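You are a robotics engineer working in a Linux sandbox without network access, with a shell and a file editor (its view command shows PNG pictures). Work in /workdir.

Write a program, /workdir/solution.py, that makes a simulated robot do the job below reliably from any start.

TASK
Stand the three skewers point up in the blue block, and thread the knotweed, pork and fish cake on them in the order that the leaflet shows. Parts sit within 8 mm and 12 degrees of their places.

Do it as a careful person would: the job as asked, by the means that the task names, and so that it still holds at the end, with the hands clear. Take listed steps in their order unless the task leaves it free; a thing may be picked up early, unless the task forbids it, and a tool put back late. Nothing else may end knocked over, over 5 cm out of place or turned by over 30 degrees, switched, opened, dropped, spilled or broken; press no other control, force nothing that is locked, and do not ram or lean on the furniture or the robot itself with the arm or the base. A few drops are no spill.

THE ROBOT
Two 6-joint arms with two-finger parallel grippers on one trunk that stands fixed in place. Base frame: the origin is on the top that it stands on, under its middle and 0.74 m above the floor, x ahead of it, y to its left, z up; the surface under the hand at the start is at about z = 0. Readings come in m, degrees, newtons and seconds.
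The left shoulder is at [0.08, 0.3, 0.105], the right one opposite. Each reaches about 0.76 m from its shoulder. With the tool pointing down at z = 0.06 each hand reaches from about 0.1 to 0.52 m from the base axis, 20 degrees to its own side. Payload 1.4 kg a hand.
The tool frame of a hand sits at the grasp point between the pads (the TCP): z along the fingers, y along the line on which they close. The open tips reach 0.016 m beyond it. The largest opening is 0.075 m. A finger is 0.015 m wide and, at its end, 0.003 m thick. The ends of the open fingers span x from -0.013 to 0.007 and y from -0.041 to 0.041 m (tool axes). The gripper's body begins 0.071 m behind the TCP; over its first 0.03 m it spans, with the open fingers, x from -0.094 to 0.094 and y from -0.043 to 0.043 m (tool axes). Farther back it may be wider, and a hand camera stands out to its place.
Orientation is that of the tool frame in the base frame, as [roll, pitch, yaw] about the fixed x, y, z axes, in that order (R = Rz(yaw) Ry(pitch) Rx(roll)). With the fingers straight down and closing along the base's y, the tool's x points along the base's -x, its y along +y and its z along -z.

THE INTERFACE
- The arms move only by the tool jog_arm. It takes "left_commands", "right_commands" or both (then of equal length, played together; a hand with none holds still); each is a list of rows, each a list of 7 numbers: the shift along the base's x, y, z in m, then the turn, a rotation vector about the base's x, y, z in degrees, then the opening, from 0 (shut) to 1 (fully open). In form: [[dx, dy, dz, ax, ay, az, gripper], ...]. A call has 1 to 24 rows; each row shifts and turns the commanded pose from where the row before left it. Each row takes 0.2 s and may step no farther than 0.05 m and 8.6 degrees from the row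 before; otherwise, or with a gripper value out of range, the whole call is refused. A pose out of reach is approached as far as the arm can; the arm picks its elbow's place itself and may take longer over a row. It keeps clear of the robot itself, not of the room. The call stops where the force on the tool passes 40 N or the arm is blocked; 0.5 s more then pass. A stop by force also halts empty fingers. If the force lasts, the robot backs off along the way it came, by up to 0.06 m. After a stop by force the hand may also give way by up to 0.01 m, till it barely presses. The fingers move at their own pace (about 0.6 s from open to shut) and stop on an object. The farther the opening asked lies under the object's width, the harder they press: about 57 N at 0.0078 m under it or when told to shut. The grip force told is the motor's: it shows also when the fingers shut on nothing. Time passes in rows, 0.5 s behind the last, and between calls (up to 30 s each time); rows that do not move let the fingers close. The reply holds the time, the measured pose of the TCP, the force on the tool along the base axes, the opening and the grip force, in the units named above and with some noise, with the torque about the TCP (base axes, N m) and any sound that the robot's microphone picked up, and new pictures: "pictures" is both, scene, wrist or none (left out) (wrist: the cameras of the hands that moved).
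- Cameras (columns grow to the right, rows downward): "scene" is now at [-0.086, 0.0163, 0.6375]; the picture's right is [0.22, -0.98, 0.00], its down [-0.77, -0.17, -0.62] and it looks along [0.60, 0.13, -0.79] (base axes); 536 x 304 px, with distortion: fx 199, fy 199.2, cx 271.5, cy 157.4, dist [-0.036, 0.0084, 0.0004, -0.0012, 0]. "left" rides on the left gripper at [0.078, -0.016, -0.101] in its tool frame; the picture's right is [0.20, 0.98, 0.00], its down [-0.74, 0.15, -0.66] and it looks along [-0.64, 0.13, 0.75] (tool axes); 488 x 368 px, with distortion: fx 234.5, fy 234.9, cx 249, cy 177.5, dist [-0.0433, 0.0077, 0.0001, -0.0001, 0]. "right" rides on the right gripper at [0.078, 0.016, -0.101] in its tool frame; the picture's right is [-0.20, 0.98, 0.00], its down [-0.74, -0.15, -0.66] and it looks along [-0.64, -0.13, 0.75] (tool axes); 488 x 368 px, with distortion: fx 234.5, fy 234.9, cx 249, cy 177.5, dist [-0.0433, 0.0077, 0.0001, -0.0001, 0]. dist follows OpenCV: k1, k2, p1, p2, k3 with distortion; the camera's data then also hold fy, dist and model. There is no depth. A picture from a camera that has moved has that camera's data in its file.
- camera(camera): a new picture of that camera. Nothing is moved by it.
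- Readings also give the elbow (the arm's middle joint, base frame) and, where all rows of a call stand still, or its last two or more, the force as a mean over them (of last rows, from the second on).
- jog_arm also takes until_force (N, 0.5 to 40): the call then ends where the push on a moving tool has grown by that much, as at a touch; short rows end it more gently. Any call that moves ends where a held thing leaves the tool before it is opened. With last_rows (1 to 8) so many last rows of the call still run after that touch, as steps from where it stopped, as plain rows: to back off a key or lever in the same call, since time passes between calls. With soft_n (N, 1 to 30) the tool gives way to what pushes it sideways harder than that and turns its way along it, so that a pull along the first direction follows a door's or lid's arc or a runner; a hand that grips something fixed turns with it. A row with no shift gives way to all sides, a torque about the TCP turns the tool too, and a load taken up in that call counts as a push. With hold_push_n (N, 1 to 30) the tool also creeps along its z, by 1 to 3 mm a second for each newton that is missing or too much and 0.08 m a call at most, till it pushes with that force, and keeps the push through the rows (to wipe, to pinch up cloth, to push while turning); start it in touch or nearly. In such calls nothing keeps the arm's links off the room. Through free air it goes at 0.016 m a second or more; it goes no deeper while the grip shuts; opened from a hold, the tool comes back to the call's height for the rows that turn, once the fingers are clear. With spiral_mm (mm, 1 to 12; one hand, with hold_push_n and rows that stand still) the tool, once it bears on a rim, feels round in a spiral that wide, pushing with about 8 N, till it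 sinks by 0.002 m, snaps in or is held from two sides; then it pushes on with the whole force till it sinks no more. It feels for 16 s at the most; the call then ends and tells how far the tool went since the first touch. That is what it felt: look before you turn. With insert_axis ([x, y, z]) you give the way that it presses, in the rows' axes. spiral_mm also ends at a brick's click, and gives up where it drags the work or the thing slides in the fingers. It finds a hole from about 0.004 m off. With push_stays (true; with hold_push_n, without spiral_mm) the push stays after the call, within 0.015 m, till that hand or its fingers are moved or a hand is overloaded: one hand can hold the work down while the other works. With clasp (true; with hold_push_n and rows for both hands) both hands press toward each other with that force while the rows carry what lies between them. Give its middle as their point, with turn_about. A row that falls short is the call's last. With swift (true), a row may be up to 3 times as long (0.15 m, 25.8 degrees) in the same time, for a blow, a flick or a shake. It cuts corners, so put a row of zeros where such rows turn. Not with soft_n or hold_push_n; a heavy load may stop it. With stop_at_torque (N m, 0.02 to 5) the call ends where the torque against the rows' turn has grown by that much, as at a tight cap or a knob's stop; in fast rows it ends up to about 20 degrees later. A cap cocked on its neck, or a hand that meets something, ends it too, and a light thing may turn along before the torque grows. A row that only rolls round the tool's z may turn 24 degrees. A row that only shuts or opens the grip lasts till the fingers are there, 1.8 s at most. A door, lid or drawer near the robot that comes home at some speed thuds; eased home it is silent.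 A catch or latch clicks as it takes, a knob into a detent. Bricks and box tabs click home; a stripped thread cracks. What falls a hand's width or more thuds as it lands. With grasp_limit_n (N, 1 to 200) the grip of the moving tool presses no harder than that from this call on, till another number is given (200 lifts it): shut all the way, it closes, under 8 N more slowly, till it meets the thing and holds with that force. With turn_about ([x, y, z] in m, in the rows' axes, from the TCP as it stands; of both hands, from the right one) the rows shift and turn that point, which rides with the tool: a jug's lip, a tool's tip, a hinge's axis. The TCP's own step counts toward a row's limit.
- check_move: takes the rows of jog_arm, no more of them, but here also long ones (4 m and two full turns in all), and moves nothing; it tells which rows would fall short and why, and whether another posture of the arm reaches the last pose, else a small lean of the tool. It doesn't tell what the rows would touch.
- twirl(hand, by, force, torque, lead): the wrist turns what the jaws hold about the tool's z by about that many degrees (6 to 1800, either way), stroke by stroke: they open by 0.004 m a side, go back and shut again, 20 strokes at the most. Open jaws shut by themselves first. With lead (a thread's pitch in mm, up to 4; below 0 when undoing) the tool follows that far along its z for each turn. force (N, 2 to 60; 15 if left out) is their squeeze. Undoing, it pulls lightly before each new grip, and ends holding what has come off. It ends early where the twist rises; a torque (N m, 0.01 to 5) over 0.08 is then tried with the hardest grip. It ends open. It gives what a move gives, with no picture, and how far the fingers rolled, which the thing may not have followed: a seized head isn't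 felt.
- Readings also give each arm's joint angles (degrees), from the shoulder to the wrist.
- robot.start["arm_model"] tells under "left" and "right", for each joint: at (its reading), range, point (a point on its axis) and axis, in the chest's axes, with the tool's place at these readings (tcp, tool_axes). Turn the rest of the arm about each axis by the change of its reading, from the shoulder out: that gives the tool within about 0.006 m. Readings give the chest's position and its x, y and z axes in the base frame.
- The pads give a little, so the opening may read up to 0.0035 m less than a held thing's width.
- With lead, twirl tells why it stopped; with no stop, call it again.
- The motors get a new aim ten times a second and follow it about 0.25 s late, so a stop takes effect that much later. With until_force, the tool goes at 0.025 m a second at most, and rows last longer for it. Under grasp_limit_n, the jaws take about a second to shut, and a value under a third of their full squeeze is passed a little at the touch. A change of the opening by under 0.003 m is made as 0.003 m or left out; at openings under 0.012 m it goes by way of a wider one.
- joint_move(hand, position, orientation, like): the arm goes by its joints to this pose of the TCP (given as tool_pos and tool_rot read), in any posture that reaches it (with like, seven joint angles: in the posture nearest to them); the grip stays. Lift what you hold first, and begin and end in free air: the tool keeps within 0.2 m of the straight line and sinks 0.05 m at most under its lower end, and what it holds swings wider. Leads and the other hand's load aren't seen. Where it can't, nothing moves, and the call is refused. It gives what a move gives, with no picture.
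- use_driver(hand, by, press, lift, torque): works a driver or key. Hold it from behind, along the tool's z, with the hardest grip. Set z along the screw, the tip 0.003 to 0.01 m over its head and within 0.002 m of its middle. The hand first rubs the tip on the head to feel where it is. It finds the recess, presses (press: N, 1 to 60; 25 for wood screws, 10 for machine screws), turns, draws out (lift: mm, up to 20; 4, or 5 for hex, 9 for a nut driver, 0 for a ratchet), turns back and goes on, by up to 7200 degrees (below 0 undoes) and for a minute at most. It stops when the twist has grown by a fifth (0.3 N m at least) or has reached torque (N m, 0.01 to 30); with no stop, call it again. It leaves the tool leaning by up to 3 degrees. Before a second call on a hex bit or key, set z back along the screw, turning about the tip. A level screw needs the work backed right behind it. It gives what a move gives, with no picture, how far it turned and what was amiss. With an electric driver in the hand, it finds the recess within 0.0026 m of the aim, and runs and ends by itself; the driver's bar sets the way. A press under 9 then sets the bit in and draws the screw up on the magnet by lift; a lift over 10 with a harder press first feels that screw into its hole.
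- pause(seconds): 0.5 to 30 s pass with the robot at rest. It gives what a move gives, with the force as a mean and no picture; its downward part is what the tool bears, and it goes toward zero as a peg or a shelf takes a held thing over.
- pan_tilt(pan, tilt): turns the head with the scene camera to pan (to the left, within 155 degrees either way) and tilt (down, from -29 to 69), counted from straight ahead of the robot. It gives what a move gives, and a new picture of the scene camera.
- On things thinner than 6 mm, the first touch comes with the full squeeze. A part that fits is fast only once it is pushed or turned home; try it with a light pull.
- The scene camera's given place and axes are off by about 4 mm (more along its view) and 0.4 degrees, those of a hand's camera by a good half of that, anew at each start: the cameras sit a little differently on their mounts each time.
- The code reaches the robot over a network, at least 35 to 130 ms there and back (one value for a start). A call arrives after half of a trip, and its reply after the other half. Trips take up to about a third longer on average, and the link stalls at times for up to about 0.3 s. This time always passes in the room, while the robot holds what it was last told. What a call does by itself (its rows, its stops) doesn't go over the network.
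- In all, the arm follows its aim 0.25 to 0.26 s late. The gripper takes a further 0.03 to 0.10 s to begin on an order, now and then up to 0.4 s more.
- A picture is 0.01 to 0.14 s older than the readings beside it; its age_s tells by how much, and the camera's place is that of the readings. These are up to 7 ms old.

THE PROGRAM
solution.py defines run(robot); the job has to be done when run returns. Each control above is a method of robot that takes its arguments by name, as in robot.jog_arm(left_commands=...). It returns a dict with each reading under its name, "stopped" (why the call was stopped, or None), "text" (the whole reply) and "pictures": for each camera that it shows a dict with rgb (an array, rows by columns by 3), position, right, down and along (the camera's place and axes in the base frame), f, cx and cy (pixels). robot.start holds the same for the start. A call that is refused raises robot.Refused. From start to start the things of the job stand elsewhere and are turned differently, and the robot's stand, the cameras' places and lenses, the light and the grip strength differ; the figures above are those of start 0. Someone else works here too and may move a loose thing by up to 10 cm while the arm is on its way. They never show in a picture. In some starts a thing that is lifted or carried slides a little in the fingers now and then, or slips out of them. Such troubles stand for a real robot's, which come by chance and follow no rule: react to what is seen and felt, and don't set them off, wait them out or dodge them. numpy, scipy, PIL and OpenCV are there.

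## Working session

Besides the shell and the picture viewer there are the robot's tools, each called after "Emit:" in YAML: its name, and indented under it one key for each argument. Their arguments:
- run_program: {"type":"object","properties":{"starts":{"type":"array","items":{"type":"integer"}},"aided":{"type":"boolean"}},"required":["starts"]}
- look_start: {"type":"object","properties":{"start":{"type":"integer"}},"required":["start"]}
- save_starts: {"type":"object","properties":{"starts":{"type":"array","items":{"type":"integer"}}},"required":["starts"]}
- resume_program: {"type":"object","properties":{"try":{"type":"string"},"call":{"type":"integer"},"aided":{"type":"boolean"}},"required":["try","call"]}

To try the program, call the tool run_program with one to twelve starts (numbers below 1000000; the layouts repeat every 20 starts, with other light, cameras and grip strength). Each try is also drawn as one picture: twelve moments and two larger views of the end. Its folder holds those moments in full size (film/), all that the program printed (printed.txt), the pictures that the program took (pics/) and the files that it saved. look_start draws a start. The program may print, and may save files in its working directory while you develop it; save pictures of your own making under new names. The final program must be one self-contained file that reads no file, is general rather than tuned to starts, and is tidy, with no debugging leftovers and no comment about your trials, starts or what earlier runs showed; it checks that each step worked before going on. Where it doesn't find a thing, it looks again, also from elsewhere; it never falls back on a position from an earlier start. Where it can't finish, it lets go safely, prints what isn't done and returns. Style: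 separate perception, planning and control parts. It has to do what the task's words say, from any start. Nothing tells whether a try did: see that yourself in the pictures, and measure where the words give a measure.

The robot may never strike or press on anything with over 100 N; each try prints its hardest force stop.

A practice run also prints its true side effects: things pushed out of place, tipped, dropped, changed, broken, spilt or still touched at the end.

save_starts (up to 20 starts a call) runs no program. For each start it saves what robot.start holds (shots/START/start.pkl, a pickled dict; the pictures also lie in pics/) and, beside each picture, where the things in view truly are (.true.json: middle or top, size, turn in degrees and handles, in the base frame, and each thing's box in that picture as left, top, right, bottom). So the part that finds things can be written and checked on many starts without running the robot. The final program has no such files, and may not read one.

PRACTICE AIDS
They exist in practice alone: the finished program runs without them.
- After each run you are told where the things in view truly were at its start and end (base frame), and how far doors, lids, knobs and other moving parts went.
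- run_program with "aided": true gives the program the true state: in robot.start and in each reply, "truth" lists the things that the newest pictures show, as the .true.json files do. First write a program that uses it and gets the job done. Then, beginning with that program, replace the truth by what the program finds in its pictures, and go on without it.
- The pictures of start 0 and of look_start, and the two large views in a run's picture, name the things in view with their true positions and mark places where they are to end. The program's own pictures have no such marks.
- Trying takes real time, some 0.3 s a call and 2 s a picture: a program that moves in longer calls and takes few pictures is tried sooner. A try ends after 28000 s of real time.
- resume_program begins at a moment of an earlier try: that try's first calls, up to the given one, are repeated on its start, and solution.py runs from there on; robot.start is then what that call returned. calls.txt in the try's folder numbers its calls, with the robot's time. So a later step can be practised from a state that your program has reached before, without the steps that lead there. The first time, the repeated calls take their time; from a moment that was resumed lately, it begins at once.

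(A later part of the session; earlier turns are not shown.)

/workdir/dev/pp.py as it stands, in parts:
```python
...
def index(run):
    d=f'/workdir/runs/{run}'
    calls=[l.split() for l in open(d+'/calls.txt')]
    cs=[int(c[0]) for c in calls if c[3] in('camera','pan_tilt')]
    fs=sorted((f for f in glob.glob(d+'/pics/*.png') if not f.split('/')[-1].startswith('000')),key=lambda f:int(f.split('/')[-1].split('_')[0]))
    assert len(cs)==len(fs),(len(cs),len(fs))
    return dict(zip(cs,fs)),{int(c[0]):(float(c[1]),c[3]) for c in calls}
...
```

View /workdir/tmp/m.png

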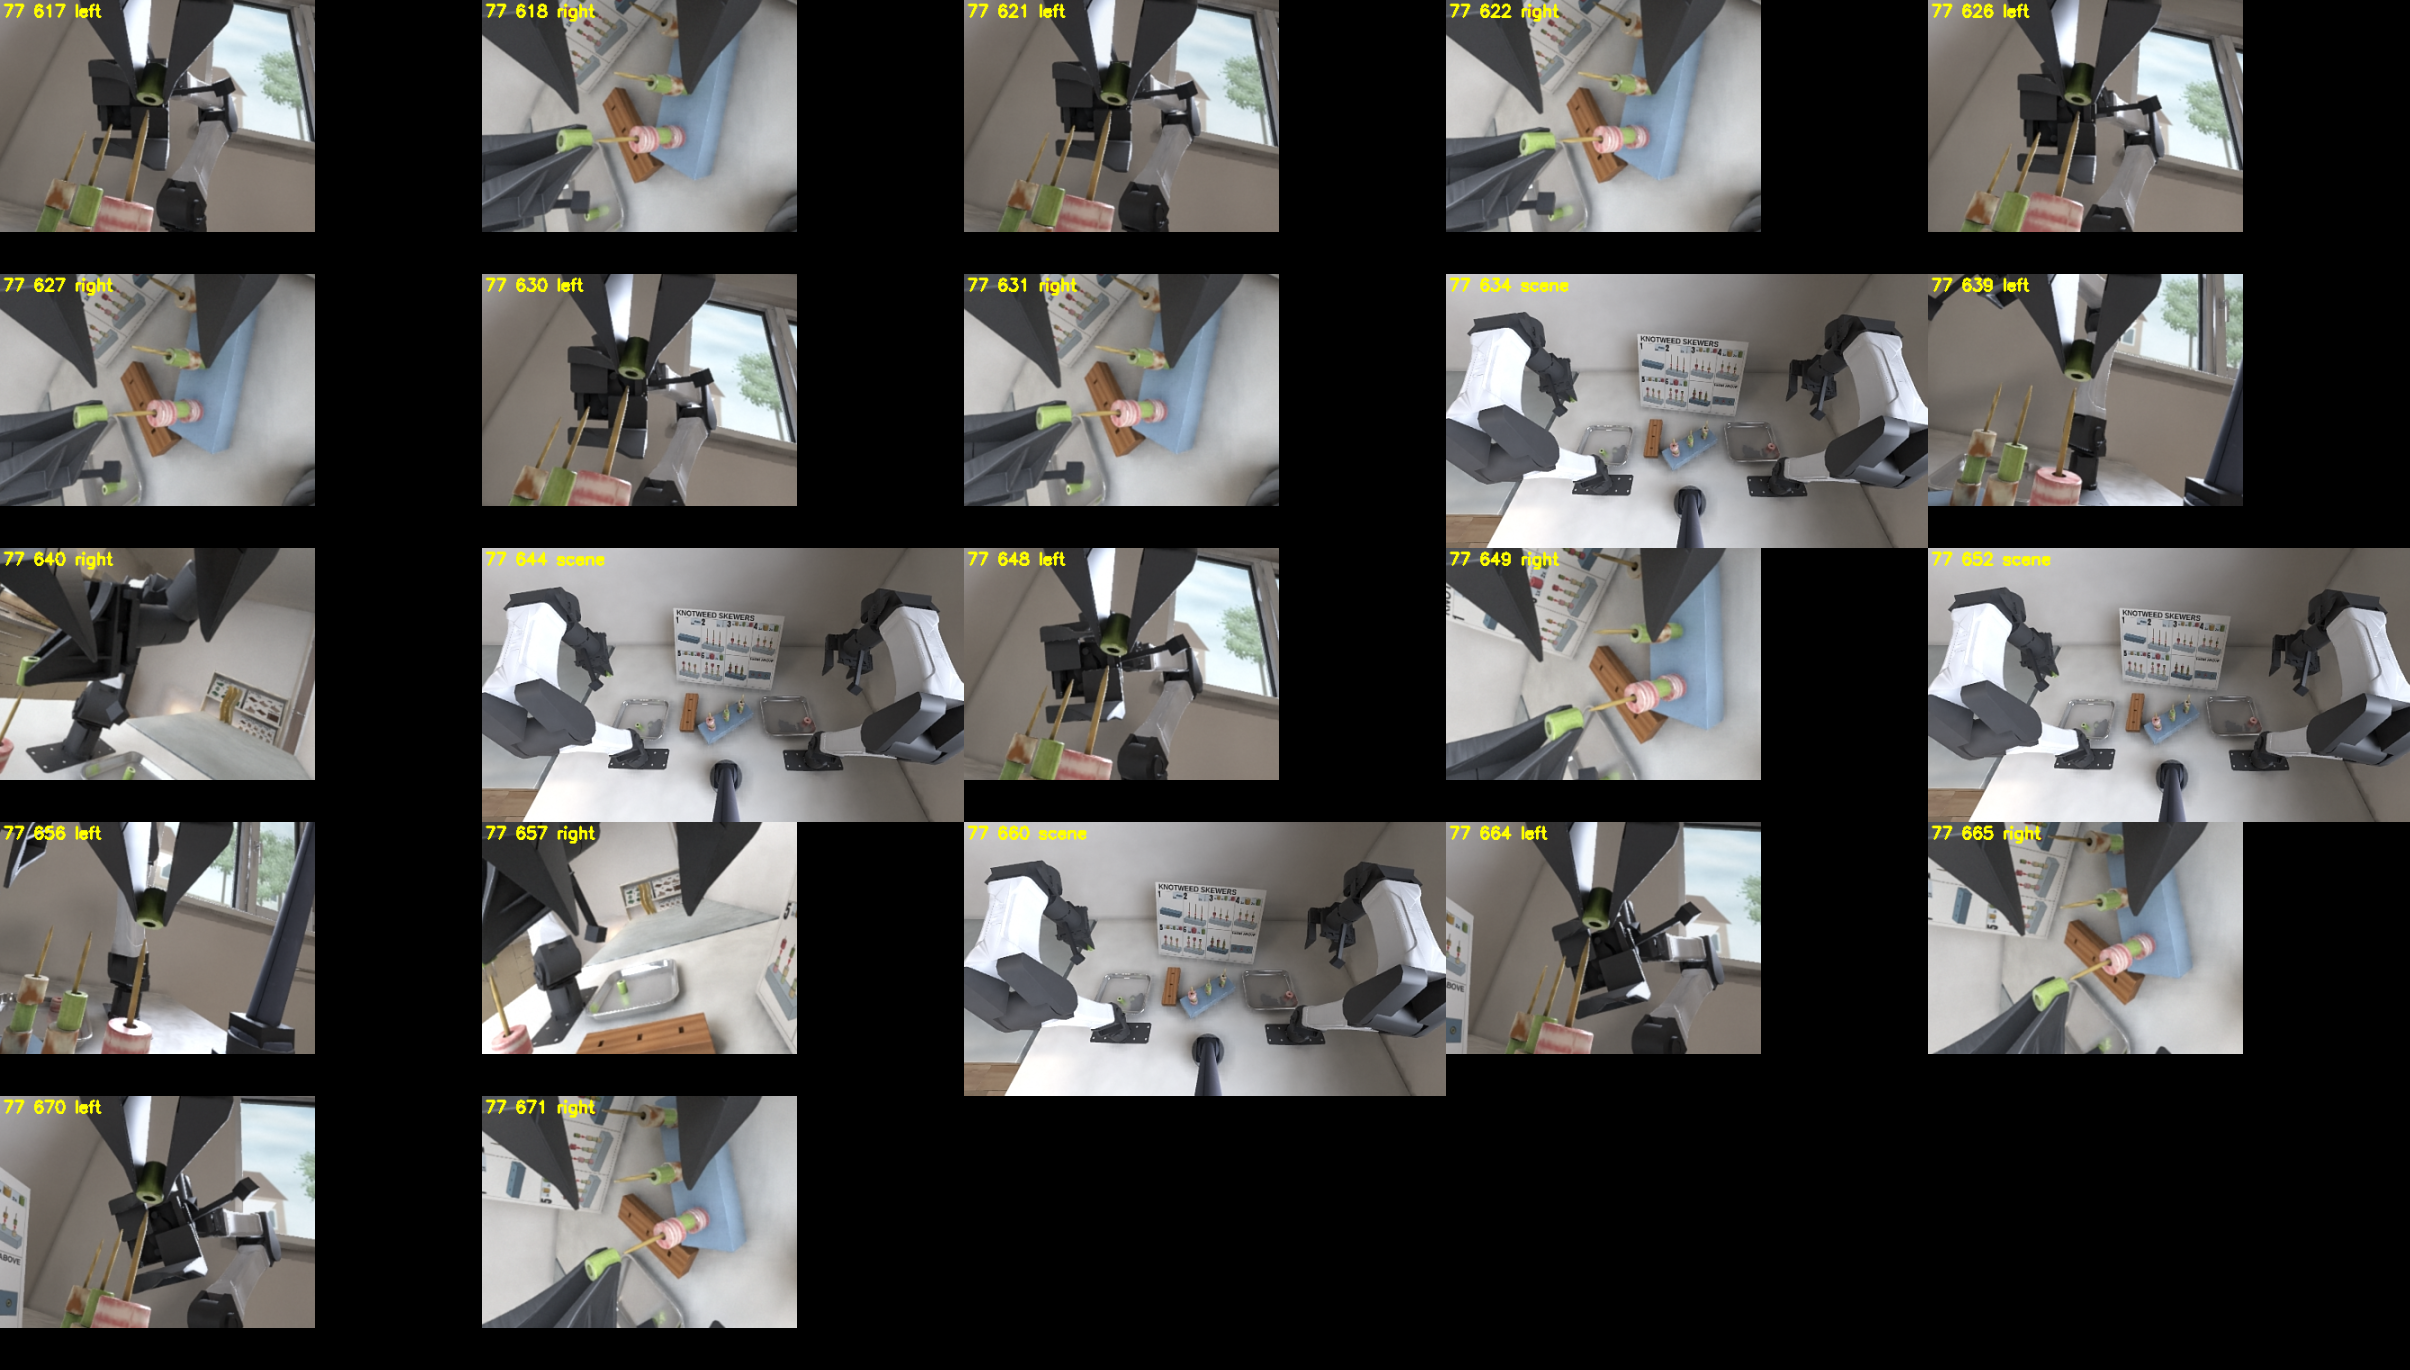

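```bash
cd /workdir; python3 - <<'E'
import sys;sys.path.insert(0,'dev')
from pp import index
I,_=index('036_start73');print([i for i in I if 385<=i<=450])
I,_=index('036_start70');print([i for i in I if 170<=i<=235])
E
python3 dev/pp.py x4,0.8 036_start73 392-432 036_start70 208-220; grep -n "#" solution.py | grep -v "====" | cut -c1-130
```

```text
[385, 386, 389, 390, 394, 407, 410, 412, 416, 418, 421, 423, 425, 427, 430, 444, 445, 447, 448]
[172, 173, 178, 179, 184, 185, 190, 191, 196, 197, 202, 203, 205, 206, 208, 209, 211, 212, 216, 217, 220, 223, 232, 234]
22:# The things of the job
33:# The leaflet, from the middle of its foot: three blue drawings, and the finished stacks
44:# The hand, in tool axes: rows of (z, x of the far edge, thickness) outline a finger
57:# Geometry
333:# Perception
1062:    # The books
1109:    # What hides what
1147:    # The large things
1197:    # The small things
1305:# Planning
1315:# How far an arm keeps from things on its way, before and after its errors are known
1843:# Control
1850:# Under a force limit the jaws close in steps of 3 mm, and a step may overrun the limit. On the
1851:# soft pork they make three steps, from such an opening that the last ends just under its width.
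1855:# From this depth on, a skewer that is let go drops home by itself
2014:    # Travelling
2053:    # Looking
2096:    # Taking stock
2171:    # Taking and carrying
2246:    # The skewers
2369:    # The rings
2435:            # A ring on the point is let go however it sits: drawn back, it could take the skewer
2447:    # The whole job
```

View /workdir/tmp/m.png

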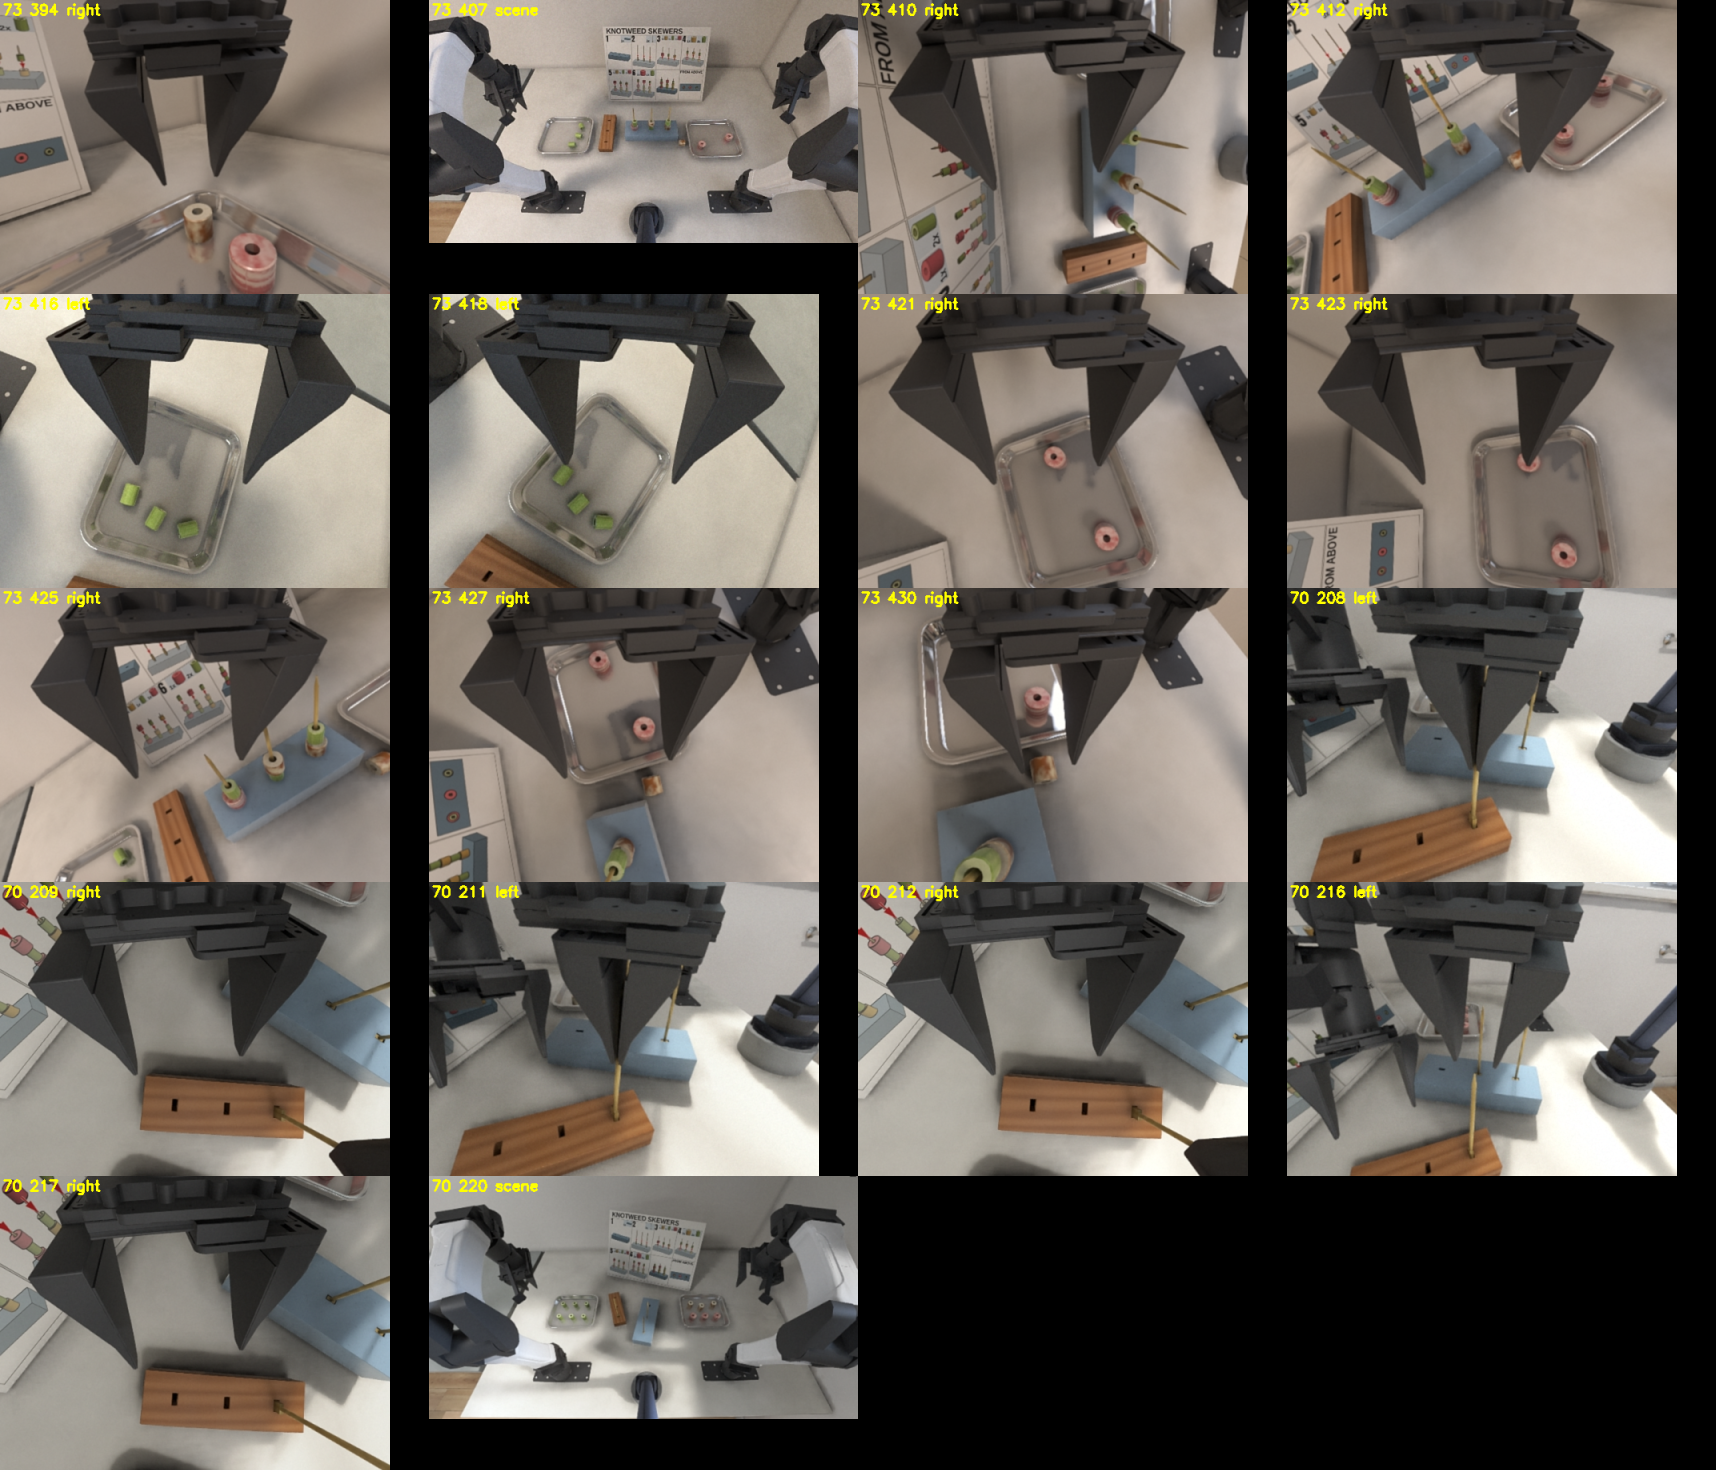

